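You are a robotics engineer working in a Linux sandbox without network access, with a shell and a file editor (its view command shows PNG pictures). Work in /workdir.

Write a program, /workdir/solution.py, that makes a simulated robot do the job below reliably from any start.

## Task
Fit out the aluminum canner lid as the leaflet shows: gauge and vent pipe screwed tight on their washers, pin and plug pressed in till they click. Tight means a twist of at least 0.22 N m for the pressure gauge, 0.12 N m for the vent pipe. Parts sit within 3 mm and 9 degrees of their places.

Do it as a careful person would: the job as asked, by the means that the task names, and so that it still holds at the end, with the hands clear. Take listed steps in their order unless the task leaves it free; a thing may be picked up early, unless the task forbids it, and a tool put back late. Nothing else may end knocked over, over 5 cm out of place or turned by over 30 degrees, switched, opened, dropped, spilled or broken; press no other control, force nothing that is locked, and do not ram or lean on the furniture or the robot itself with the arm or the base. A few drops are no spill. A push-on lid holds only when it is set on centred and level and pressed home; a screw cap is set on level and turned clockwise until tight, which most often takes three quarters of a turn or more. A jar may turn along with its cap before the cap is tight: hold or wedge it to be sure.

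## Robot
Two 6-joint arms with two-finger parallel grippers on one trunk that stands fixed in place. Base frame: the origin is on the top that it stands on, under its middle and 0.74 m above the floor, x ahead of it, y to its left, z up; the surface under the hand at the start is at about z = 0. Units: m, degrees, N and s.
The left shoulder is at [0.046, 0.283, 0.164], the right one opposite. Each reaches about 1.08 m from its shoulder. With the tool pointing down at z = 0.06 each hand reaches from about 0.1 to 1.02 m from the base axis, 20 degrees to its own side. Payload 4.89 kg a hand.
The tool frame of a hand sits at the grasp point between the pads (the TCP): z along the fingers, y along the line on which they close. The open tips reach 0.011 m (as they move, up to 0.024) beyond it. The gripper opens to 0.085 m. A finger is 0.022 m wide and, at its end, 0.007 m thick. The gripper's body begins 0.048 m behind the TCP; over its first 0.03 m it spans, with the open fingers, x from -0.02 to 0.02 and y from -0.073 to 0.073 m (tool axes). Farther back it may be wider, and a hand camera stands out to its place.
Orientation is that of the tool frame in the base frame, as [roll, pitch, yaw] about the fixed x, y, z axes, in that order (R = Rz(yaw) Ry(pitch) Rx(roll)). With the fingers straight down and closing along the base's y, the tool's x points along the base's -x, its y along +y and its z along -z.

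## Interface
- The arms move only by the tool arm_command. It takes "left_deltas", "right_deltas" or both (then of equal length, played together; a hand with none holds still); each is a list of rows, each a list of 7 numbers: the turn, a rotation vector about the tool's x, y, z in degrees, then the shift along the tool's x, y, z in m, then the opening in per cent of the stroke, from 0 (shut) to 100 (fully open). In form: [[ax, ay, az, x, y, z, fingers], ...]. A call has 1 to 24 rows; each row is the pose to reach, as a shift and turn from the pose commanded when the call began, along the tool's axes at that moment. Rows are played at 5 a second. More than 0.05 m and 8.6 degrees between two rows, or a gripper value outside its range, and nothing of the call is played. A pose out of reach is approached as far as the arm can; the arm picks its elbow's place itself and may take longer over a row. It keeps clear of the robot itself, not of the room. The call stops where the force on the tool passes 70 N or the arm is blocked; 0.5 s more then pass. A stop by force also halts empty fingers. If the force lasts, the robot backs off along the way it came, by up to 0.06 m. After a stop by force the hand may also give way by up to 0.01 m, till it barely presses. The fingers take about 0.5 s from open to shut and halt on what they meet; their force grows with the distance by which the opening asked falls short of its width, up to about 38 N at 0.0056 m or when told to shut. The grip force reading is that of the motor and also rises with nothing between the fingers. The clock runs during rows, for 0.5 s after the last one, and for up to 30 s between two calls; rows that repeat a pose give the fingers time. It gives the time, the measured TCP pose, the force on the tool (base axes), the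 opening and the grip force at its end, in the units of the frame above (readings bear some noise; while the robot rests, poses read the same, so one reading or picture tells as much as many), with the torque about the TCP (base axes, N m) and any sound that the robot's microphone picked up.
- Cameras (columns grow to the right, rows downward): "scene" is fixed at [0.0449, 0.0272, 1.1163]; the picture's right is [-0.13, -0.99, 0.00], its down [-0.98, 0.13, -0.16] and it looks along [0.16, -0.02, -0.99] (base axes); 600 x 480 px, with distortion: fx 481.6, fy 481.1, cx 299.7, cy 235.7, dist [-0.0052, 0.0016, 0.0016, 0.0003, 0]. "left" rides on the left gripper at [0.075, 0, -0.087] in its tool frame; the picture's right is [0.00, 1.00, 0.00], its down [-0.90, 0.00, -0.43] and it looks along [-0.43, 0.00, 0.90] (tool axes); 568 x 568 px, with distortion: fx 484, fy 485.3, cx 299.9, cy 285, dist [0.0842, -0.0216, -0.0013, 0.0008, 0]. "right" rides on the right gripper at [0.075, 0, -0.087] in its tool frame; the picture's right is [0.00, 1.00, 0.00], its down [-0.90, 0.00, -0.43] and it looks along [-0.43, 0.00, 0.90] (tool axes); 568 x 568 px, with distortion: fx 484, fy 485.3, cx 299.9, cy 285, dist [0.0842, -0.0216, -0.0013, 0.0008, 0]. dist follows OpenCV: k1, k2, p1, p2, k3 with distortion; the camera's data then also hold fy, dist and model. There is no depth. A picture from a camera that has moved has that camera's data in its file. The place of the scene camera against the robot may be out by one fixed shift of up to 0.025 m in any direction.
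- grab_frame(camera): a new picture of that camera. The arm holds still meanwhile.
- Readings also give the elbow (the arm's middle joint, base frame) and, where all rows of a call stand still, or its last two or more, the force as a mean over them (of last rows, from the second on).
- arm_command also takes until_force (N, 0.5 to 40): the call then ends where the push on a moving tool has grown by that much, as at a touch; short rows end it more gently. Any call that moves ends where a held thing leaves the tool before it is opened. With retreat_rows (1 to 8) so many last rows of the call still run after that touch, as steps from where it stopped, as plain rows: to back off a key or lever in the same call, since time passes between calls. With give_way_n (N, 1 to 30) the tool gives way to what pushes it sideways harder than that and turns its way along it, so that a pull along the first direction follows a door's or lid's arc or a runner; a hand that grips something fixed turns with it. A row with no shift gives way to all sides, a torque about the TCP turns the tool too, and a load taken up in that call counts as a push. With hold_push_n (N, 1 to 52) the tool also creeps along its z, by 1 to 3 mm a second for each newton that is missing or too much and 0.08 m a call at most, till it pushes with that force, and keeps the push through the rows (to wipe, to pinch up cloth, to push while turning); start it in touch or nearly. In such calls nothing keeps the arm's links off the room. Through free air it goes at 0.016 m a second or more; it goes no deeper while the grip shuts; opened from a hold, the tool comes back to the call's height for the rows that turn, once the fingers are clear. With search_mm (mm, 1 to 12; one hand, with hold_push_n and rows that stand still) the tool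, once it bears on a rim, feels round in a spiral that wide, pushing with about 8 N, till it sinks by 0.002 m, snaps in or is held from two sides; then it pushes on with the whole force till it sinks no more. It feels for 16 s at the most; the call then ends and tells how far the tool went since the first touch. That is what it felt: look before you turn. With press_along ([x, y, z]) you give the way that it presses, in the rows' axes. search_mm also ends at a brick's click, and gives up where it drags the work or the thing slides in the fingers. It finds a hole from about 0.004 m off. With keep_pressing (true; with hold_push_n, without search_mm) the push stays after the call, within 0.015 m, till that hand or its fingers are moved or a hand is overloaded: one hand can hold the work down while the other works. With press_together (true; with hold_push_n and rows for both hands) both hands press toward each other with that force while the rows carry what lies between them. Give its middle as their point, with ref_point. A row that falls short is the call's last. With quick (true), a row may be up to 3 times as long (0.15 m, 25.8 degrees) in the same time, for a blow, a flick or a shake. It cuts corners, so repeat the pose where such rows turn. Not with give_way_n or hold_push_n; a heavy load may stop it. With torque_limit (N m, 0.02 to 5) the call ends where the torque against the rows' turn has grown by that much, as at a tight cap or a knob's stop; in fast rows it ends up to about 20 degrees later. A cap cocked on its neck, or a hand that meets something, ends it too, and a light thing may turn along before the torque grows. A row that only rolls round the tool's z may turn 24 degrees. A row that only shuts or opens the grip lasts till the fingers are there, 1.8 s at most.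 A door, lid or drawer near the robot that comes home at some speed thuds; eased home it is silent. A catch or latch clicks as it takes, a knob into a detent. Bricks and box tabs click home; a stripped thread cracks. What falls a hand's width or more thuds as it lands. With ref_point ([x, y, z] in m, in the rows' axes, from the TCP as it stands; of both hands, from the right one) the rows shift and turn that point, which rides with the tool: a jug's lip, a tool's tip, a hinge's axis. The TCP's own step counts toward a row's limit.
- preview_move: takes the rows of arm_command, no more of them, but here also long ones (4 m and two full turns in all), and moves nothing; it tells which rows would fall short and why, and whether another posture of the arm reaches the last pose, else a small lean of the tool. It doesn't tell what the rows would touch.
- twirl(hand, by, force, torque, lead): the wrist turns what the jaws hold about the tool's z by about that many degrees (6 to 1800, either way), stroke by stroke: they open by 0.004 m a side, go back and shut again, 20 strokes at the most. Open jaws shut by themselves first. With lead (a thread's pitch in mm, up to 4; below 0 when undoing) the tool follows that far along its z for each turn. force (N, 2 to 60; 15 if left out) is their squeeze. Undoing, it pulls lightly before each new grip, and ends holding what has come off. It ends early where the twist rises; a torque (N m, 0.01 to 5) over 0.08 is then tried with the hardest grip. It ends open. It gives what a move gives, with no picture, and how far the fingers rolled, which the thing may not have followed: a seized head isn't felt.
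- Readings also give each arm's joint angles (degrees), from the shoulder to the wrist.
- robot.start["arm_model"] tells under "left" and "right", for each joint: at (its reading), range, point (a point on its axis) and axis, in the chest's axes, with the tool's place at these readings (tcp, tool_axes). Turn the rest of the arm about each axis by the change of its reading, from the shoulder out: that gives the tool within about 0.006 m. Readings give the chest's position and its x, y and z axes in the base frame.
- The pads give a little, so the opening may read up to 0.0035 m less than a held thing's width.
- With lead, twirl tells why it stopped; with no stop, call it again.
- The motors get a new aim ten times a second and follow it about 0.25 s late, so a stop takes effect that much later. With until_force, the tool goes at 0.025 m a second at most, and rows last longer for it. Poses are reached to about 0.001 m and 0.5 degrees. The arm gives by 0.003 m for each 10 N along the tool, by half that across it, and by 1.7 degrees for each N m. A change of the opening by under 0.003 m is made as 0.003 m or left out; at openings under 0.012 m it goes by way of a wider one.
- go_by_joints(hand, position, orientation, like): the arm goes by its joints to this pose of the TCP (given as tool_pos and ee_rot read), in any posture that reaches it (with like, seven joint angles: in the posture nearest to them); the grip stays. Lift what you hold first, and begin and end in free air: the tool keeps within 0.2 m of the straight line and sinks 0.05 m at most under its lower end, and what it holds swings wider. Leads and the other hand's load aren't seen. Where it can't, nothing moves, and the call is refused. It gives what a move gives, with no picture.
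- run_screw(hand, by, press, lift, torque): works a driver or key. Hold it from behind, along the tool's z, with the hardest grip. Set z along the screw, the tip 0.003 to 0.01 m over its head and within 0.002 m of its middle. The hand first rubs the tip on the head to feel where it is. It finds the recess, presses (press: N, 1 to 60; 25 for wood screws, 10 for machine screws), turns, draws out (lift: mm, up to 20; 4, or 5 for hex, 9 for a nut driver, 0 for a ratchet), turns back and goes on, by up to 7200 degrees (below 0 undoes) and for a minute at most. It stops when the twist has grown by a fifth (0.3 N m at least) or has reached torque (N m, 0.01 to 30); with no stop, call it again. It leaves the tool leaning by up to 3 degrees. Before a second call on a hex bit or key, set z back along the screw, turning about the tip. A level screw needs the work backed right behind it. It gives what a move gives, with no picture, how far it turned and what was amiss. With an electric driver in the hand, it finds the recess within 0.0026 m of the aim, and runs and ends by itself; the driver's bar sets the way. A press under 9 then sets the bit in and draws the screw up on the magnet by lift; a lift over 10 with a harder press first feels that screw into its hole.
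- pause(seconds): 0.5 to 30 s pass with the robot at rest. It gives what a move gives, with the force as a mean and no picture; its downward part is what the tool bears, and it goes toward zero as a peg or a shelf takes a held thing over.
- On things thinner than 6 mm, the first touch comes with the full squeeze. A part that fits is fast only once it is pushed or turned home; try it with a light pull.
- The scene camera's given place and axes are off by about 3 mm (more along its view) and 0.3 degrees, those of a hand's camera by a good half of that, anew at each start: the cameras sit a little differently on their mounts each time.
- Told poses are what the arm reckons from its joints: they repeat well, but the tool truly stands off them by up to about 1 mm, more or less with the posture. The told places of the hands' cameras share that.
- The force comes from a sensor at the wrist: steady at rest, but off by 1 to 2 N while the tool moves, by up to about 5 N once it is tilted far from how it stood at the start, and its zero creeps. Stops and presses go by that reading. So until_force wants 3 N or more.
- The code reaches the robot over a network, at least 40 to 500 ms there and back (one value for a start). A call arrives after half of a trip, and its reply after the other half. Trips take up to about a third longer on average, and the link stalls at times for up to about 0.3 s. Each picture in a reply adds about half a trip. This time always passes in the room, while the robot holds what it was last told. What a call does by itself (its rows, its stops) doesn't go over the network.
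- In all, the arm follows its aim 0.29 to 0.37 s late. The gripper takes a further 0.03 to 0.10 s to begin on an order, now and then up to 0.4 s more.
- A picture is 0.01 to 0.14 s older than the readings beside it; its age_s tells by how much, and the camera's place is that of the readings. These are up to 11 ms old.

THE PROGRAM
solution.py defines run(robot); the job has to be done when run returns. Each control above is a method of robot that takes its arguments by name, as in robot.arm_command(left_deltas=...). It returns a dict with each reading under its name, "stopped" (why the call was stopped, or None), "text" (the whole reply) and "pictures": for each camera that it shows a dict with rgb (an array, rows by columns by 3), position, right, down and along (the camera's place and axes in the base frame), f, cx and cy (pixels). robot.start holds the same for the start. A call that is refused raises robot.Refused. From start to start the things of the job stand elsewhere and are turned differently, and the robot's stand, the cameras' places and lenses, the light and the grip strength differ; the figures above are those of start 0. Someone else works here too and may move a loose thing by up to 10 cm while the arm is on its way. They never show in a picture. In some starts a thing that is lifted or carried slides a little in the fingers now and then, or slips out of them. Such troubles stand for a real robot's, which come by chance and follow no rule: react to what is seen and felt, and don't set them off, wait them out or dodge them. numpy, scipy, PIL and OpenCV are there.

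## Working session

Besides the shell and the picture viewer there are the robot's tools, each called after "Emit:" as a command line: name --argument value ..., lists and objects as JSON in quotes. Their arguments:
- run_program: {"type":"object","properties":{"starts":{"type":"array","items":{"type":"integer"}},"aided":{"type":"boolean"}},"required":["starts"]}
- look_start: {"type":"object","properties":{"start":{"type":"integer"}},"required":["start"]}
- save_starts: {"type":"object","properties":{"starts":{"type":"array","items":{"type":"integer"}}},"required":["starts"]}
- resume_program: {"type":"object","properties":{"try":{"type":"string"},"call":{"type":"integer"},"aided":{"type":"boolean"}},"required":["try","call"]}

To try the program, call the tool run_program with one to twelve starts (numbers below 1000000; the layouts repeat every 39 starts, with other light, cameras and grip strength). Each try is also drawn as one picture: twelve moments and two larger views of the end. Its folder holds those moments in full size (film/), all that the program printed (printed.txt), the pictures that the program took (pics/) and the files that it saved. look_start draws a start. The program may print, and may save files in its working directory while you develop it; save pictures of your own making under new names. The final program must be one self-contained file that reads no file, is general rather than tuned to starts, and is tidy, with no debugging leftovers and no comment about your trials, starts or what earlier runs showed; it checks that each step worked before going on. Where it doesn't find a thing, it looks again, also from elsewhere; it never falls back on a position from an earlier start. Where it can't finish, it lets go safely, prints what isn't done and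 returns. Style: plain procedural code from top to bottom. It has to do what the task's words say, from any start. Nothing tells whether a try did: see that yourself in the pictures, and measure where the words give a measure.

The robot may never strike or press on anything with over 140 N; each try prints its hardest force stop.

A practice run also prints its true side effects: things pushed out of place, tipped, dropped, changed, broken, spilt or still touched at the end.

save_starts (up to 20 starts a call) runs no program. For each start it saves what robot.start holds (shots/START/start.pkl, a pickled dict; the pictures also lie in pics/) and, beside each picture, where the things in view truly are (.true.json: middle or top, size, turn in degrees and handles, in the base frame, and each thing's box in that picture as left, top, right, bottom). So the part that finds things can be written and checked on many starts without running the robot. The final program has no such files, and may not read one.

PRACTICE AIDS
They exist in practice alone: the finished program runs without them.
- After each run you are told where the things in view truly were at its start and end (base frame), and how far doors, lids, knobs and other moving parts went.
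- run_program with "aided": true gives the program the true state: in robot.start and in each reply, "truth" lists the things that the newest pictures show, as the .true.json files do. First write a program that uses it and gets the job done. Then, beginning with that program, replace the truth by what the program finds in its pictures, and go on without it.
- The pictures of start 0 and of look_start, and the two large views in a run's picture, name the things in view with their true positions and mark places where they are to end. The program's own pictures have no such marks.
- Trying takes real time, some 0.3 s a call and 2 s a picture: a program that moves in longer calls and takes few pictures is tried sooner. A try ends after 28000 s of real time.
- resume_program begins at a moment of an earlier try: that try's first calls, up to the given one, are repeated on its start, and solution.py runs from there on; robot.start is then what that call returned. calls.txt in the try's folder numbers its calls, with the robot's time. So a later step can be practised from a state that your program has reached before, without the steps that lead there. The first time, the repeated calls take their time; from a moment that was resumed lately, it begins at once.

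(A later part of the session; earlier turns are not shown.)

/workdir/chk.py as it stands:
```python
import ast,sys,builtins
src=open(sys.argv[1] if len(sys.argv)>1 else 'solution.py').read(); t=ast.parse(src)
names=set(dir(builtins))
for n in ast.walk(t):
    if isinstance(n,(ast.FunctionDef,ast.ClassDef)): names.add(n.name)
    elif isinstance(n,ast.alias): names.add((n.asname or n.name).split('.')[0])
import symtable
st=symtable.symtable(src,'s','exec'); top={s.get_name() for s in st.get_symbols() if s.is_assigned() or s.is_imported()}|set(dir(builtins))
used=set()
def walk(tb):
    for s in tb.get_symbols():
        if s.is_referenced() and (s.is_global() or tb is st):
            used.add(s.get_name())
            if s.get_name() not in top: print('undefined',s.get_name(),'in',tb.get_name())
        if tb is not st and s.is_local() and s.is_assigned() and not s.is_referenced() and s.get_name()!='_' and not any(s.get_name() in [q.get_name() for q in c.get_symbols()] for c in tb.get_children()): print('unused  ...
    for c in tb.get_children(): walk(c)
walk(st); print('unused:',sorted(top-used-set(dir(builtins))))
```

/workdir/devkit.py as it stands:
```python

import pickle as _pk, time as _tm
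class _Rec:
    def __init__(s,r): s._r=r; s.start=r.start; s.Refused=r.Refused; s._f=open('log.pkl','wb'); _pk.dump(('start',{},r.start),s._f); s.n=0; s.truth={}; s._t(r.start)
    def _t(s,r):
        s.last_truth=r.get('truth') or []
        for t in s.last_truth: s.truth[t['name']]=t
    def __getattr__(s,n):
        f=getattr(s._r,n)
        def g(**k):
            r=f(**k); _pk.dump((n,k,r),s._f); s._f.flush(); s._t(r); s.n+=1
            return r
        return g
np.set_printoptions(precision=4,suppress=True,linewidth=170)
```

View /tmp/m046.png

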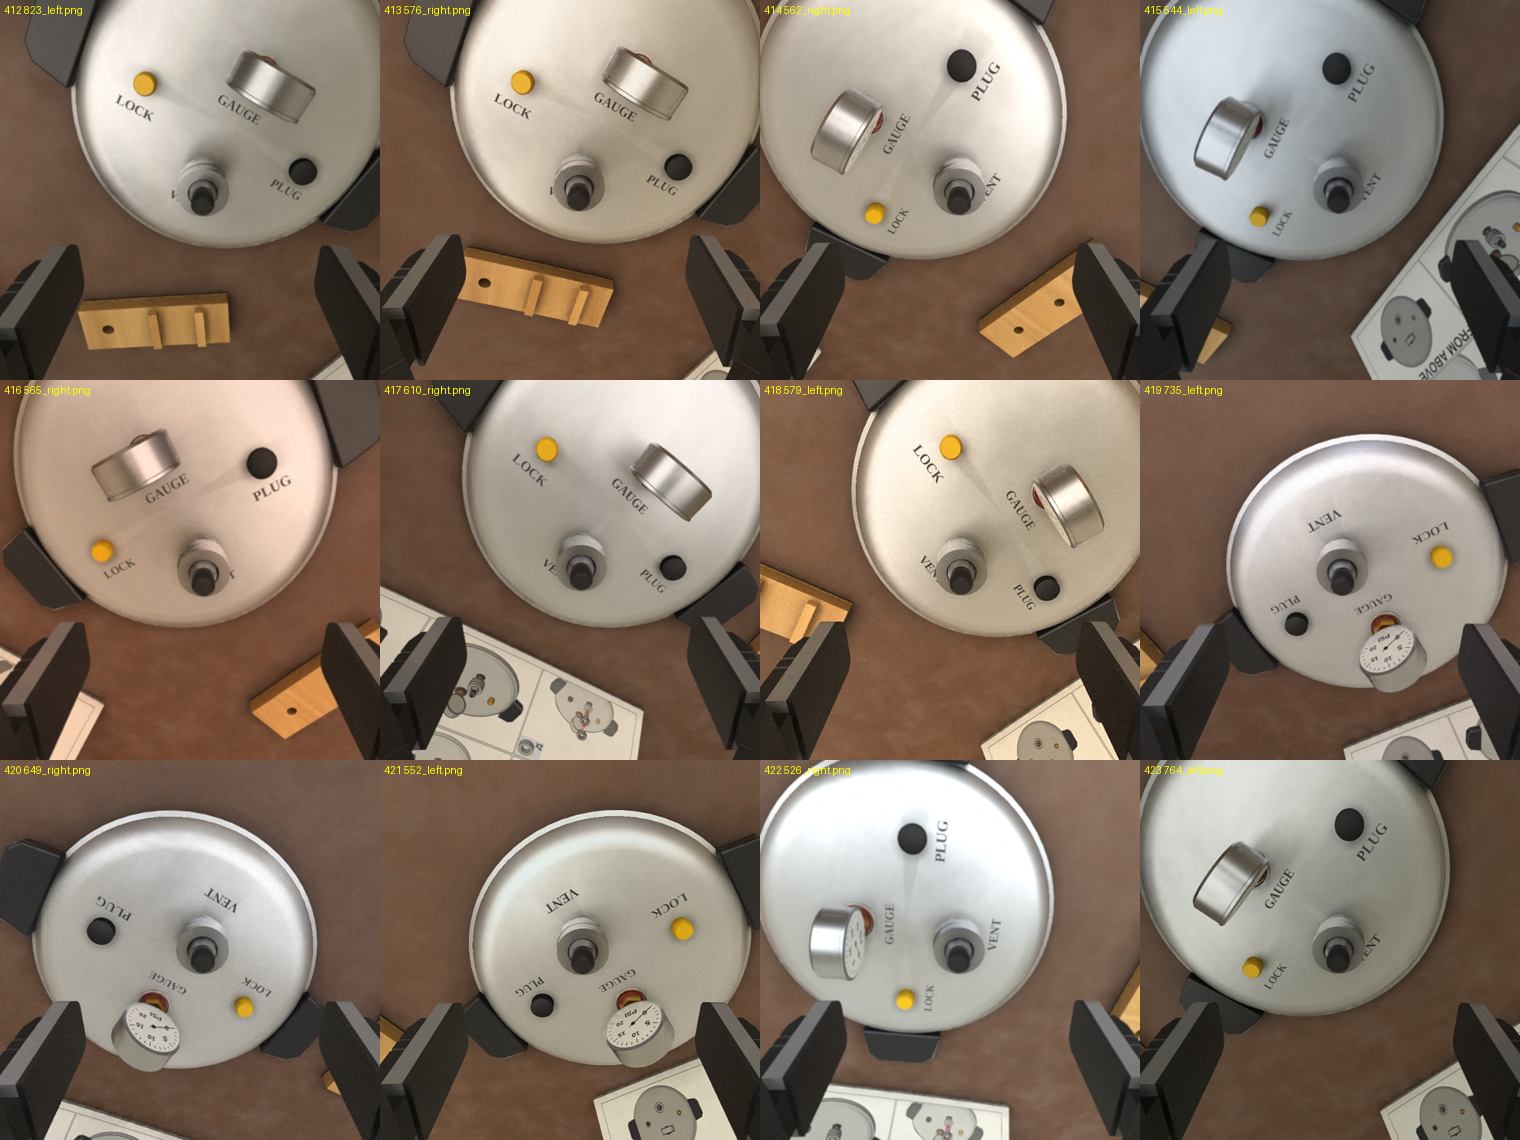

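Emit:
run_program --starts '[424,425,426,427,428,429,430,431,432,433,434,435]'

```text
start 424: the program ran to its end; ended at 1087 s after 507 calls; force stops 0; side effects: none; picture: runs/047_start424/film.png
truly, at the start (base frame, m): aluminum lid middle [0.271, -0.047, 0.016], turned -155.0 degrees; red washer middle [0.468, -0.357, 0.028], turned -113.0 degrees; blue washer middle [0.42, -0.337, 0.028], turned -113.0 degrees; weight regulator middle [0.246, -0.384, 0.024], turned 23.0 degrees; weight ring middle [0.098, 0.203, 0.005], turned -140.0 degrees; weight ring middle [0.475, 0.354, 0.005], turned -108.0 degrees; pressure gauge middle [0.438, 0.344, 0.012], turned -13.0 degrees; vent pipe middle [0.204, 0.184, 0.009], turned -85.0 degrees; lock pin middle [0.354, 0.283, 0.009], turned -112.0 degrees; leaflet middle [0.659, -0.11, 0.133], turned -99.0 degrees; fitting block middle [0.34, 0.2, 0.009], turned -90.0 degrees; washer block middle [0.42, -0.337, 0.013], turned -113.0 degrees
truly, at the end (base frame, m): aluminum lid middle [0.27, -0.049, 0.016], turned -154.0 degrees; red washer middle [0.288, -0.087, 0.031], turned -68.0 degrees; weight regulator middle [0.249, -0.006, 0.072], turned 49.0 degrees; weight ring middle [0.248, -0.006, 0.058], turned -160.0 degrees; weight ring middle [0.248, -0.006, 0.068], turned -154.0 degrees; pressure gauge middle [0.288, -0.086, 0.063], turned -153.0 degrees; lock pin middle [0.334, -0.013, 0.03], turned 26.0 degrees; safety plug middle [0.201, -0.078, 0.031], turned -165.0 degrees
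Setback with the gauge: the gauge has dropped.
Setback with the ring 2: the ring 2 has dropped.
The lid is fitted out.

start 425: the program ran to its end; ended at 1232 s after 609 calls; force stops 0; side effects: none; picture: runs/047_start425/film.png
truly, at the start (base frame, m): aluminum lid middle [0.387, -0.063, 0.016], turned 88.0 degrees; red washer middle [0.347, -0.341, 0.028], turned -96.0 degrees; blue washer middle [0.295, -0.335, 0.028], turned -96.0 degrees; weight regulator middle [0.445, -0.433, 0.024], turned -88.0 degrees; weight ring middle [0.273, 0.296, 0.005], turned -121.0 degrees; weight ring middle [0.421, 0.299, 0.005], turned 48.0 degrees; pressure gauge middle [0.45, 0.173, 0.012], turned 17.0 degrees; vent pipe middle [0.194, 0.356, 0.009], turned -70.0 degrees; lock pin middle [0.344, 0.287, 0.009], turned -13.0 degrees; safety plug middle [0.293, -0.444, 0.01], turned -111.0 degrees; leaflet middle [0.685, -0.086, 0.133], turned -96.0 degrees
truly, at the end (base frame, m): aluminum lid middle [0.385, -0.064, 0.016], turned 89.0 degrees; weight regulator middle [0.433, -0.065, 0.072], turned -45.0 degrees; weight ring middle [0.433, -0.065, 0.058], turned -152.0 degrees; weight ring middle [0.434, -0.065, 0.068], turned 0.0 degrees; pressure gauge middle [0.343, -0.063, 0.063], turned 82.0 degrees; lock pin middle [0.387, -0.138, 0.03], turned -48.0 degrees; safety plug middle [0.39, 0.01, 0.031], turned -53.0 degrees
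The lid is fitted out.

start 426: the program ran to its end; ended at 1093 s after 489 calls; force stops 0; side effects: none; picture: runs/047_start426/film.png
truly, at the start (base frame, m): aluminum lid middle [0.295, -0.042, 0.016], turned -172.0 degrees; red washer middle [0.387, -0.286, 0.028], turned -94.0 degrees; blue washer middle [0.336, -0.283, 0.028], turned -94.0 degrees; weight regulator middle [0.211, -0.318, 0.024], turned 0.0 degrees; weight ring middle [0.375, 0.31, 0.005], turned 0.0 degrees; weight ring middle [0.287, 0.349, 0.005], turned -70.0 degrees; pressure gauge middle [0.503, 0.325, 0.012], turned -16.0 degrees; vent pipe middle [0.245, 0.289, 0.009], turned -7.0 degrees; lock pin middle [0.162, 0.176, 0.009], turned -5.0 degrees; safety plug middle [0.357, -0.369, 0.01], turned -29.0 degrees; leaflet middle [0.637, -0.109, 0.133], turned -88.0 degrees; fitting block middle [0.34, 0.2, 0.009], turned -90.0 degrees; washer block middle [0.336, -0.283, 0.013], turned -94.0 degrees
truly, at the end (base frame, m): aluminum lid middle [0.293, -0.043, 0.016], turned -172.0 degrees; red washer middle [0.299, -0.085, 0.031], turned -125.0 degrees; weight regulator middle [0.286, 0.004, 0.072], turned 23.0 degrees; weight ring middle [0.286, 0.004, 0.068], turned -7.0 degrees; weight ring middle [0.286, 0.004, 0.058], turned -78.0 degrees; pressure gauge middle [0.299, -0.084, 0.063], turned -171.0 degrees; lock pin middle [0.366, -0.028, 0.03], turned 64.0 degrees
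The lid is fitted out.

start 427: the program ran to its end; ended at 1333 s after 543 calls; force stops 0; side effects: none; picture: runs/047_start427/film.png
truly, at the start (base frame, m): aluminum lid middle [0.288, -0.079, 0.016], turned 87.0 degrees; red washer middle [0.327, -0.335, 0.028], turned -81.0 degrees; blue washer middle [0.276, -0.343, 0.028], turned -81.0 degrees; weight regulator middle [0.208, -0.458, 0.024], turned -28.0 degrees; weight ring middle [0.427, 0.31, 0.005], turned 56.0 degrees; weight ring middle [0.103, 0.308, 0.005], turned -130.0 degrees; pressure gauge middle [0.312, 0.319, 0.012], turned -143.0 degrees; vent pipe middle [0.134, 0.238, 0.009], turned 159.0 degrees; lock pin middle [0.32, 0.124, 0.009], turned 173.0 degrees; safety plug middle [0.245, -0.416, 0.01], turned -24.0 degrees; leaflet middle [0.59, -0.054, 0.133], turned -102.0 degrees
truly, at the end (base frame, m): aluminum lid middle [0.286, -0.08, 0.016], turned 88.0 degrees; weight regulator middle [0.334, -0.082, 0.072], turned 60.0 degrees; weight ring middle [0.335, -0.083, 0.068], turned 5.0 degrees; weight ring middle [0.335, -0.083, 0.058], turned 36.0 degrees; pressure gauge middle [0.244, -0.078, 0.063], turned 83.0 degrees; lock pin middle [0.287, -0.154, 0.03], turned -47.0 degrees; safety plug middle [0.293, -0.006, 0.032], turned -14.0 degrees
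The lid is fitted out.

start 428: the program ran to its end; ended at 4449 s after 1590 calls; force stops 1, the hardest at 70 N; side effects: none; picture: runs/047_start428/film.png
truly, at the start (base frame, m): aluminum lid middle [0.315, 0.023, 0.016], turned 17.0 degrees; red washer middle [0.47, -0.212, 0.028], turned -86.0 degrees; blue washer middle [0.418, -0.216, 0.028], turned -86.0 degrees; weight regulator middle [0.319, -0.308, 0.024], turned -20.0 degrees; weight ring middle [0.415, 0.363, 0.005], turned 70.0 degrees; weight ring middle [0.342, 0.359, 0.005], turned -54.0 degrees; lock pin middle [0.339, 0.424, 0.009], turned -146.0 degrees; safety plug middle [0.336, -0.375, 0.01], turned 175.0 degrees; leaflet middle [0.692, 0.008, 0.133], turned -84.0 degrees; washer block middle [0.418, -0.216, 0.013], turned -86.0 degrees; fitting block middle [0.34, 0.25, 0.009], turned -90.0 degrees
truly, at the end (base frame, m): aluminum lid middle [0.316, 0.023, 0.016], turned 17.0 degrees; red washer middle [0.47, -0.212, 0.028], turned -86.0 degrees; blue washer middle [0.399, -0.21, 0.02], turned 81.0 degrees; weight regulator middle [0.319, -0.308, 0.024], turned -20.0 degrees; safety plug middle [0.388, 0.041, 0.032], turned -152.0 degrees
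Setback with the blue washer: the blue washer has dropped.
Setback with the blue washer: the blue washer is not to be found.
Setback with the blue washer: the blue washer is not to be found.
Setback with the blue washer: the blue washer is not to be found.
Setback with the blue washer: the blue washer is not to be found.
Setback with the blue washer: the blue washer is not to be found.
Setback with the blue washer: the blue washer is not to be found.
Setback with the blue washer: the blue washer is not to be found.
Not done: blue washer, red washer, vent, gauge, regulator, ring 1, ring 2.

start 429: the program ran to its end; ended at 1191 s after 526 calls; force stops 0; side effects: none; picture: runs/047_start429/film.png
truly, at the start (base frame, m): aluminum lid middle [0.312, -0.088, 0.016], turned -80.0 degrees; red washer middle [0.33, -0.343, 0.028], turned -99.0 degrees; blue washer middle [0.278, -0.335, 0.028], turned -99.0 degrees; weight regulator middle [0.25, -0.435, 0.024], turned -168.0 degrees; weight ring middle [0.117, 0.142, 0.005], turned -11.0 degrees; weight ring middle [0.369, 0.325, 0.005], turned -53.0 degrees; pressure gauge middle [0.212, 0.384, 0.012], turned -151.0 degrees; vent pipe middle [0.033, 0.17, 0.009], turned -10.0 degrees; safety plug middle [0.246, -0.526, 0.01], turned 140.0 degrees; leaflet middle [0.598, -0.065, 0.133], turned -91.0 degrees; fitting block middle [0.29, 0.15, 0.009], turned -90.0 degrees
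truly, at the end (base frame, m): aluminum lid middle [0.31, -0.088, 0.016], turned -79.0 degrees; red washer middle [0.351, -0.08, 0.031], turned -121.0 degrees; weight ring middle [0.263, -0.096, 0.068], turned -46.0 degrees; weight ring middle [0.263, -0.096, 0.058], turned -103.0 degrees; pressure gauge middle [0.351, -0.08, 0.063], turned -81.0 degrees; safety plug middle [0.32, -0.162, 0.031], turned -179.0 degrees
The lid is fitted out.

start 430: the program ran to its end; ended at 1084 s after 486 calls; force stops 0; side effects: none; picture: runs/047_start430/film.png
truly, at the start (base frame, m): aluminum lid middle [0.347, -0.029, 0.016], turned 171.0 degrees; red washer middle [0.347, -0.312, 0.028], turned -61.0 degrees; blue washer middle [0.301, -0.337, 0.028], turned -61.0 degrees; weight regulator middle [0.212, -0.232, 0.024], turned 7.0 degrees; weight ring middle [0.176, 0.26, 0.005], turned -41.0 degrees; weight ring middle [0.538, 0.336, 0.005], turned -38.0 degrees; pressure gauge middle [0.284, 0.3, 0.012], turned -19.0 degrees; vent pipe middle [0.51, 0.206, 0.009], turned -30.0 degrees; lock pin middle [0.463, 0.196, 0.009], turned -65.0 degrees; safety plug middle [0.328, -0.471, 0.01], turned -159.0 degrees; leaflet middle [0.68, -0.051, 0.133], turned -85.0 degrees; fitting block middle [0.34, 0.2, 0.009], turned -90.0 degrees
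truly, at the end (base frame, m): aluminum lid middle [0.346, -0.03, 0.016], turned 172.0 degrees; weight regulator middle [0.353, 0.017, 0.072], turned 30.0 degrees; weight ring middle [0.353, 0.017, 0.068], turned -80.0 degrees; weight ring middle [0.353, 0.017, 0.058], turned -83.0 degrees; pressure gauge middle [0.34, -0.071, 0.063], turned 171.0 degrees; lock pin middle [0.42, -0.037, 0.03], turned 66.0 degrees; safety plug middle [0.274, -0.015, 0.031], turned -62.0 degrees
Setback with the ring 1: the ring 1 has dropped.
The lid is fitted out.

start 431: the program ran to its end; ended at 1088 s after 499 calls; force stops 0; side effects: none; picture: runs/047_start431/film.png
truly, at the start (base frame, m): aluminum lid middle [0.284, 0.02, 0.016], turned -91.0 degrees; red washer middle [0.364, -0.291, 0.028], turned -86.0 degrees; blue washer middle [0.312, -0.294, 0.028], turned -86.0 degrees; weight regulator middle [0.427, -0.19, 0.024], turned 97.0 degrees; weight ring middle [0.235, 0.339, 0.005], turned 26.0 degrees; weight ring middle [0.308, 0.333, 0.005], turned 167.0 degrees; pressure gauge middle [0.099, 0.275, 0.012], turned -1.0 degrees; vent pipe middle [0.434, 0.246, 0.009], turned -80.0 degrees; lock pin middle [0.174, 0.394, 0.009], turned -103.0 degrees; safety plug middle [0.174, -0.185, 0.01], turned 45.0 degrees; leaflet middle [0.583, -0.021, 0.133], turned -93.0 degrees; fitting block middle [0.29, 0.25, 0.009], turned -90.0 degrees
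truly, at the end (base frame, m): aluminum lid middle [0.282, 0.019, 0.016], turned -91.0 degrees; weight ring middle [0.234, 0.02, 0.058], turned 24.0 degrees; weight ring middle [0.234, 0.02, 0.068], turned 165.0 degrees
The lid is fitted out.

start 432: the program ran to its end; ended at 1025 s after 491 calls; force stops 0; side effects: none; picture: runs/047_start432/film.png
truly, at the start (base frame, m): aluminum lid middle [0.246, 0.035, 0.016], turned 173.0 degrees; red washer middle [0.261, -0.223, 0.028], turned -80.0 degrees; blue washer middle [0.21, -0.233, 0.028], turned -80.0 degrees; weight regulator middle [0.419, -0.162, 0.024], turned -17.0 degrees; weight ring middle [0.241, 0.37, 0.005], turned -79.0 degrees; weight ring middle [0.452, 0.252, 0.005], turned 1.0 degrees; pressure gauge middle [0.354, 0.306, 0.012], turned 108.0 degrees; vent pipe middle [0.435, 0.414, 0.009], turned 114.0 degrees; lock pin middle [0.243, 0.311, 0.009], turned -136.0 degrees; safety plug middle [0.379, -0.264, 0.01], turned 103.0 degrees; leaflet middle [0.611, 0.078, 0.133], turned -84.0 degrees; fitting block middle [0.29, 0.25, 0.009], turned -90.0 degrees; washer block middle [0.21, -0.233, 0.013], turned -80.0 degrees
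truly, at the end (base frame, m): aluminum lid middle [0.243, 0.033, 0.016], turned 173.0 degrees; weight ring middle [0.25, 0.082, 0.068], turned -85.0 degrees; weight ring middle [0.25, 0.082, 0.058], turned 8.0 degrees; pressure gauge middle [0.238, -0.008, 0.063], turned 170.0 degrees; safety plug middle [0.17, 0.047, 0.031], turned 112.0 degrees
The lid is fitted out.

start 433: the program ran to its end; ended at 1531 s after 662 calls; force stops 0; side effects: none; picture: runs/047_start433/film.png
truly, at the start (base frame, m): aluminum lid middle [0.324, 0.029, 0.016], turned 83.0 degrees; red washer middle [0.415, -0.234, 0.028], turned -94.0 degrees; blue washer middle [0.363, -0.23, 0.028], turned -94.0 degrees; weight regulator middle [0.102, -0.31, 0.024], turned 56.0 degrees; weight ring middle [0.276, 0.494, 0.005], turned 59.0 degrees; weight ring middle [0.074, 0.293, 0.005], turned 156.0 degrees; pressure gauge middle [0.497, 0.287, 0.012], turned 128.0 degrees; vent pipe middle [0.318, 0.371, 0.009], turned -75.0 degrees; lock pin middle [0.143, 0.251, 0.009], turned 69.0 degrees; safety plug middle [0.224, -0.184, 0.01], turned 26.0 degrees; fitting block middle [0.34, 0.3, 0.009], turned -90.0 degrees; leaflet middle [0.685, 0.102, 0.133], turned -86.0 degrees; washer block middle [0.363, -0.23, 0.013], turned -94.0 degrees
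truly, at the end (base frame, m): aluminum lid middle [0.323, 0.028, 0.016], turned 83.0 degrees; red washer middle [0.281, 0.033, 0.031], turned -17.0 degrees; blue washer middle [0.371, 0.021, 0.031], turned -109.0 degrees; weight regulator middle [0.371, 0.022, 0.072], turned -40.0 degrees; weight ring middle [0.371, 0.022, 0.068], turned 7.0 degrees; weight ring middle [0.371, 0.022, 0.058], turned 93.0 degrees; pressure gauge middle [0.282, 0.033, 0.063], turned 82.0 degrees; vent pipe middle [0.371, 0.021, 0.046], turned -153.0 degrees; lock pin middle [0.318, -0.046, 0.03], turned -22.0 degrees; safety plug middle [0.337, 0.1, 0.032], turned 48.0 degrees
Setback with the red washer: the red washer has dropped.
Setback with the vent: the vent has dropped.
Setback with the regulator: the regulator is no longer where it was.
The lid is fitted out.

start 434: the program ran to its end; ended at 1803 s after 742 calls; force stops 0; side effects: none; picture: runs/047_start434/film.png
truly, at the start (base frame, m): aluminum lid middle [0.257, -0.032, 0.016], turned 180.0 degrees; red washer middle [0.526, -0.243, 0.028], turned -64.0 degrees; blue washer middle [0.479, -0.266, 0.028], turned -64.0 degrees; weight regulator middle [0.162, -0.383, 0.024], turned 15.0 degrees; weight ring middle [0.372, 0.376, 0.005], turned 42.0 degrees; weight ring middle [0.266, 0.385, 0.005], turned -125.0 degrees; pressure gauge middle [0.312, 0.164, 0.012], turned -120.0 degrees; vent pipe middle [0.484, 0.32, 0.009], turned 64.0 degrees; lock pin middle [0.154, 0.161, 0.009], turned 169.0 degrees; safety plug middle [0.445, -0.207, 0.01], turned 105.0 degrees; leaflet middle [0.678, 0.078, 0.133], turned -81.0 degrees; washer block middle [0.479, -0.266, 0.013], turned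 -64.0 degrees; fitting block middle [0.34, 0.25, 0.009], turned -90.0 degrees
truly, at the end (base frame, m): aluminum lid middle [0.256, -0.033, 0.016], turned 180.0 degrees; red washer middle [0.256, -0.075, 0.031], turned -27.0 degrees; weight regulator middle [0.255, 0.016, 0.072], turned -17.0 degrees; weight ring middle [0.254, 0.016, 0.058], turned -2.0 degrees; weight ring middle [0.254, 0.016, 0.068], turned -141.0 degrees; pressure gauge middle [0.256, -0.074, 0.063], turned 161.0 degrees; lock pin middle [0.33, -0.029, 0.03], turned -21.0 degrees; safety plug middle [0.182, -0.028, 0.031], turned 115.0 degrees
Setback with the plug: the fingers missed the plug.
Setback with the vent: the vent has dropped.
The lid is fitted out.

start 435: the program ran to its end; ended at 1422 s after 659 calls; force stops 0; side effects: none; picture: runs/047_start435/film.png
truly, at the start (base frame, m): aluminum lid middle [0.287, -0.066, 0.016], turned -1.0 degrees; red washer middle [0.276, -0.294, 0.028], turned -86.0 degrees; blue washer middle [0.224, -0.298, 0.028], turned -86.0 degrees; weight regulator middle [0.37, -0.34, 0.024], turned -17.0 degrees; weight ring middle [0.13, 0.296, 0.005], turned -27.0 degrees; weight ring middle [0.465, 0.328, 0.005], turned -126.0 degrees; pressure gauge middle [0.137, 0.139, 0.012], turned 2.0 degrees; vent pipe middle [0.376, 0.315, 0.009], turned 41.0 degrees; lock pin middle [0.488, 0.222, 0.009], turned 92.0 degrees; safety plug middle [0.289, -0.454, 0.01], turned -123.0 degrees; leaflet middle [0.65, 0.034, 0.133], turned -101.0 degrees; fitting block middle [0.34, 0.2, 0.009], turned -90.0 degrees
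truly, at the end (base frame, m): aluminum lid middle [0.286, -0.067, 0.016], turned -1.0 degrees; weight regulator middle [0.285, -0.115, 0.072], turned -18.0 degrees; weight ring middle [0.285, -0.114, 0.068], turned -92.0 degrees; pressure gauge middle [0.286, -0.025, 0.063], turned -14.0 degrees; lock pin middle [0.212, -0.07, 0.03], turned 105.0 degrees; safety plug middle [0.36, -0.072, 0.032], turned 122.0 degrees
Setback with the plug: the plug has dropped.
Setback with the gauge: the gauge has dropped.
Setback with the ring 2: the ring 2 has dropped.
Setback with the ring 2: the ring 2 has dropped.
The lid is fitted out.
```

```bash
cd /workdir && grep -n "^def \|^# ---" solution.py | sed -n '100,220p' | tr '\n' ';' | cut -c1-5000; echo; awk '/^def tighten/,/^def fit_regulator/' solution.py | head -190
```

```text
986:def sightings(views, kind, centre=np.array([0.35, 0, 0]), half=0.72):;1005:def see_seated(views, kind, pose):;1010:def see_leaflet(views):;1025:# ---------------------------------------------------------------- looking round;1033:def viewing_pose(point, distance, yaw, lean):;1039:def survey_views(plan):;1053:def look_at(point, earlier=(), distance=0.2, hands=HANDS, without=(), along=None):;1078:def set_lid(pose):;1085:def taken(kind, pose, name):;1100:def note_parts(views, names, **where):;1115:def note_furniture(views):;1126:def note_blocks(views):;1146:def note_bars():;1157:def take_stock(views):;1164:def look_round(thorough=False):;1170:def face_forward(pose):;1183:def tipping_motions(kind, pose):;1190:def measure(views, kind, point):;1206:def inspect(name, point):;1220:def locate(name):;1237:# ---------------------------------------------------------------- planning grasps;1255:def backed(pose, distance):;1260:def rolled(pose, angle):;1265:def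 floor_under(pose, height):;1270:def walls_beside(name, pose, room):;1281:def hold_on(grip_line, axes, floors):;1295:def ease_of(hand, tools, opening, spot, without=()):;1311:def grip_styles(kind, goal):;1328:def missed_before(tool, opening):;1334:def grasps(name, pose, goal, walls=()):;1366:def best_setting(name, hand, hold, width, goals):;1373:def plan_transfer(name, pose, goals, screwing=False):;1386:def free_spots(name, count=3):;1399:def socket_goals(name):;1412:def plan_staging(name, goals):;1428:# ---------------------------------------------------------------- taking and putting down;1436:def still_held():;1440:def check_grip():;1445:def approach(hand, goal, step=0.002):;1464:def pick(name, grasp):;1503:def let_go(hand):;1513:def push_down(hand, free, most):;1521:def level_axes(tool):;1527:def next_trial(shortfalls, enough):;1537:def insert(tool, depth, slack, push=0):;1565:def peek(tool, target, earlier=()):;1590:def hole_near(view, point, reach):;1596:def note_roll(view):;1608:def stand_in_block(goal):;1625:def lay_down(goal):;1636:def put_aside():;1647:def drag_out(name):;1670:def fetch(name):;1699:# ---------------------------------------------------------------- seating the parts;1712:def seat_of(name):;1718:def seat_goals(name):;1724:def find_lid():;1735:def offset_seen(view, name):;1742:def in_place(name):;1754:def aim_at_seat(name):;1782:def press_in(name, tool, depth, slack):;1802:def lay_washer(name, tool):;1815:def twist_on(hand):;1820:def tighten(hand, free):;1831:def twirl_vent(hand):;1846:def turn_gauge(hand):;1865:def screw_in(name, tool):;1887:def fit(name):;1903:# ---------------------------------------------------------------- the job;1910:def begin(robot):;1919:def get_ready():;1940:def free_hands():;1947:def check_lid():;1955:def to_do():;1959:def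 run(robot):;

def tighten(hand, free):
    """Turns on by small steps, till some steps beyond where the part first bears its twist at rest; whether it does."""
    twists = []
    for _ in range(15):
        play(hand, [rolled(cell["aim"][hand], 2)] * 2)
        twists.append(twist_on(hand) - free)
        if sum(twist > 0.9 * TWISTS[cell["held"]] for twist in twists) == 4:
            return True
    return False


def twirl_vent(hand):
    """Turns the vent pipe with the robot's own strokes; whether it got tight, and after how many degrees."""
    turned = 0
    for _ in range(4):
        reply = call("twirl", hand=hand, by=750, lead=THREAD_PITCH, force=20, torque=1.8 * TWISTS["vent"])
        cell["aim"][hand], cell["opening"][hand] = pose_of(hand), width_of(hand)
        turned += reply.get("fingers rolled", 0)
        if "torque asked for" in (reply["stopped"] or ""):
            free = twist_on(hand)
            grip(hand, cell["grip width"] - SQUEEZE)
            if tighten(hand, free):
                return True, turned
    return False, turned


def turn_gauge(hand):
    """Like twirl_vent, but by half turns, since the dial needs a wider opening between strokes than twirl makes."""
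    free, turned = twist_on(hand), 0
    for _ in range(12):
        start, roll = cell["aim"][hand], -joints_of(hand)[5] * mirror(hand)[1]
        if roll > 60:
            grip(hand, 0.072)
            play(hand, [rolled(start, -angle) for angle in (*range(18, 181, 18), 180)])
            grip(hand, cell["grip width"] - SQUEEZE)
            check_grip()
            start, roll = cell["aim"][hand], roll - 180
        angles = np.linspace(0, 150 - roll, int((150 - roll) / (7.6 if turned < 800 else 3.8)) + 2)[1:]
        reply = play(hand, [rolled(backed(start, -THREAD_PITCH * MM / 2), angle) for angle in angles], torque_limit=0.12)
        turned += -joints_of(hand)[5] * mirror(hand)[1] - roll
        if reply["stopped"] and tighten(hand, free):
            return True, turned
    return False, turned


def screw_in(name, tool):
    """Grips the part anew over the middle of its hole and screws it tight. One that has not caught is lifted out again."""
    hand, turned = cell["holder"], 0
    grip(hand, cell["grip width"] + 0.01)
    settle(hand, shifted(tool, min(cell["aim"][hand][0][2] - tool[0][2], 0.004) * UP), 0.003)
    grip(hand, cell["grip width"] - SQUEEZE)
    if not still_held():
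        raise Setback(f"the {name} does not stand in its hole")
    cell["grip width"] = width_of(hand)
    play(hand, [shifted(cell["aim"][hand], -MM * UP)] * 2)
    for _ in range(2):
        tight, degrees = (twirl_vent if name == "vent" else turn_gauge)(hand)
        turned += degrees
        if tight and turned > FEWEST_DEGREES:
            return let_go(hand)
        grip(hand, cell["grip width"] - SQUEEZE)
        if approach(hand, shifted(cell["aim"][hand], 0.016 * UP)) < 0.003:
            raise Setback(f"the {name} has not caught its thread")
    let_go(hand)
    raise Impasse(f"the {name} is stuck in its thread")


def fit(name):
    """Brings one part to its place."""
    fetch(name)
    tool, (depth, slack) = aim_at_seat(name), np.array(SEATS[name][3:]) * MM
    if name in ("plug", "pin"):
        press_in(name, tool, depth, slack)
    elif "washer" in name:
        lay_washer(name, tool)
    elif name in SCREWING_GRIPS:
        insert(tool, depth, slack)
        screw_in(name, tool)
    else:
        insert(tool, depth, slack)
        let_go(cell["holder"])


# ---------------------------------------------------------------- the job

MOST_SETBACKS = 8
# A picture that the sums make no sense of is a setback like any other.
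TROUBLES = Setback, ArithmeticError, LookupError, ValueError


def begin(robot):
    cell.update({"robot": robot, "now": robot.start, "lid": None, "things": {}, "fitted": {}, "holes": [],
                 "false": [], "missed": [], "held": None, "holder": None, "clicked": False, "ready": False})
    for key, value in {"opening": STROKE, "mount": (CAMERA_PLACE, CAMERA_AXES), "blocked": [], "tint": 0, "glare": 0}.items():
        cell[key] = {hand: copy.copy(value) for hand in HANDS}
    cell["aim"] = {hand: pose_of(hand) for hand in HANDS}
    read_arms(robot.start)


def get_ready():
    """Raises the hands, looks round, measures both hand cameras against the lid and notes where everything is."""
    for hand in HANDS if cell["lid"] is None else ():
        position, axes = pose_of(hand)
        glide(hand, (np.r_[position[0] - 0.03, position[1], max(position[2] + 0.03, 0.36)], axes), 0.04)
    views = survey_views(SURVEYS[0])
    for hand in HANDS:
        own = [view for view in views if view["hand"] == hand] or views
        cell["tint"][hand], cell["glare"][hand] = table_tint(own), glare_in(own)
    note_furniture(views)
    if cell["lid"] is None or "leaflet" not in cell["things"]:
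        views += survey_views(SURVEYS[1])
        note_furniture(views)
    if cell["lid"] is None:
        raise Setback("the lid is not to be seen")
    for hand in HANDS[::-1]:
        calibrate(hand)
    take_stock(views)
    cell["ready"] = True


def free_hands():
    """After a setback, a part that is still held is put aside."""
    if still_held():
        put_aside()
    cell["held"], cell["clicked"] = None, False


def check_lid():
    """A last look at the fitted lid; a regulator that is gone is to be fitted again, with its rings."""
    if not in_place("regulator"):
        for name in PARTS[-3:]:
            del cell["fitted"][name]
        raise Setback("the regulator is not on the vent pipe")


def to_do():
    return [name for name in PARTS if name not in cell["fitted"]]


def run(robot):
    begin(robot)
    setbacks = dict.fromkeys(PARTS, 0)
    while to_do() and setbacks[to_do()[0]] < MOST_SETBACKS:
        name = to_do()[0]
        try:
            free_hands()
            if not cell["ready"]:
                get_ready()
            # A loose part that got away close over its seat may have dropped right into it.
            if not (setbacks[name] and name in ("blue washer", "red washer", "regulator") and in_place(name)):
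                fit(name)
            cell["fitted"][name] = seat_of(name)
            set_lid(cell["lid"])
            if not to_do():
                check_lid()
        except TROUBLES as trouble:
            print(f"Setback with the {name}: {trouble}.")
            setbacks[name] += MOST_SETBACKS if isinstance(trouble, Impasse) else 1
    for step in (free_hands, *(functools.partial(park, hand) for hand in HANDS)):
        try:
            step()
        except TROUBLES as trouble:
            print(f"Setback in clearing the hands: {trouble}.")
    print(f"Not done: {', '.join(to_do())}." if to_do() else "The lid is fitted out.")
```

```bash
cd /workdir && head -c 900 runs/047_start434/calls.txt; echo; grep -n "torque_limit\|twirl" runs/047_start434/calls.txt | cut -c1-220 | head -30; cat mk.sh fin.sh sec.sh; ls; wc -l src/*
```

```text
1 1.2 s arm_command
2 2.7 s arm_command
3 8.9 s arm_command
4 14.9 s arm_command
5 17.3 s arm_command
6 19.9 s arm_command
7 20.2 s grab_frame
8 24.0 s arm_command
9 24.4 s grab_frame
10 28.7 s arm_command
11 29.1 s grab_frame
12 32.5 s arm_command
13 32.9 s grab_frame
14 39.0 s arm_command
15 44.8 s arm_command
16 47.6 s arm_command
17 53.5 s arm_command
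18 55.7 s arm_command
19 56.0 s grab_frame
20 59.8 s arm_command
21 60.1 s grab_frame
22 64.5 s arm_command
23 64.9 s grab_frame
24 68.2 s arm_command
25 68.6 s grab_frame
26 76.4 s arm_command
27 78.0 s arm_command
28 78.4 s grab_frame
29 82.5 s arm_command
30 82.9 s grab_frame
31 87.1 s arm_command
32 87.4 s grab_frame
33 91.6 s arm_command
34 92.0 s grab_frame
35 94.3 s arm_command
36 94.7 s grab_frame
37 98.9 s arm_command
38 99.3 s grab_frame
39 103.6 s arm_command
40 104.0 s grab_frame
41 108.2 s arm_command
42 108.5 s grab_frame

371:371 1084.0 s twirl
372:372 1117.9 s twirl
#!/bin/bash
# mk.sh script [rundir call]
cd /workdir; cat src/*.py devkit.py x0.py > solution.py
if [ -n "$2" ]; then echo "STATE='$(base64 -w0 $2/state_$3.pkl)'; N0=$3" >> solution.py; fi
cat $1 >> solution.py
#!/bin/bash
cd /workdir; cat src/*.py | grep -v '#D' | python3 -c "
import sys,re
t=sys.stdin.read(); t=re.sub(r'\n{4,}','\n\n\n',t).rstrip()+'\n'; sys.stdout.write(t)" > solution.py
python3 chk.py; wc solution.py; awk 'length>140{print FNR": "length}' solution.py | tr '\n' ' '
#!/bin/bash
# sec.sh run pattern [maxlines] : prints the debug sections whose header matches
awk -v p="$2" '/^=====/{on=($0 ~ p)} on' runs/$1*/dbg.txt | cut -c1-${4:-150} | head -${3:-60}
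chk.py
crop.py
data.py
db.pkl
db.py
dcases.pkl
devkit.py
e1.py
e2.py
e3.py
e4.py
e4b.py
e5.py
e6.py
ed.py
fin.sh
gcases.pkl
icases.pkl
last.sh
lastm.py
lg.py
lib0.py
logs.py
mini.py
mk.sh
mock.py
mont.py
off.py
old
pe.py
pic.py
pics
postures.pkl
runs
sec.sh
shots
solution.py
src
st1.py
st2.py
st3.py
start0
stops.py
sum.sh
t1.py
t10.py
t11.py
t12.py
t13.py
t14.py
t15.py
t2.py
t20.py
t21.py
t22.py
t23.py
t24.py
t25.py
t26.py
t27.py
t28.py
t29.py
t3.py
t30.py
t31.py
t32.py
t33.py
t34.py
t35.py
t36.py
t37.py
t38.py
t39.py
t4.py
t40.py
t41.py
t42.py
t43.py
t44.py
t45.py
t46.py
t47.py
t48.py
t49.py
t5.py
t50.py
t51.py
t52.py
t53.py
t54.py
t55.py
t56.py
t57.py
t58.py
t59.py
t6.py
t7.py
t8.py
t9.py
tab.py
tab.txt
tints.pkl
v
vcases.pkl
x0.py
x1.py
x2.py
x3.py
x4.py
x5.py
   72 src/a_head.py
   65 src/b_kin.py
  103 src/c_clear.py
  174 src/d_move.py
   62 src/e_see.py
   90 src/f_lid.py
  266 src/g_fit.py
  192 src/h_world.py
  216 src/i_look.py
  191 src/j_hands.py
  284 src/k_take.py
  211 src/l_seat.py
   92 src/m_run.py
 2018 total
```

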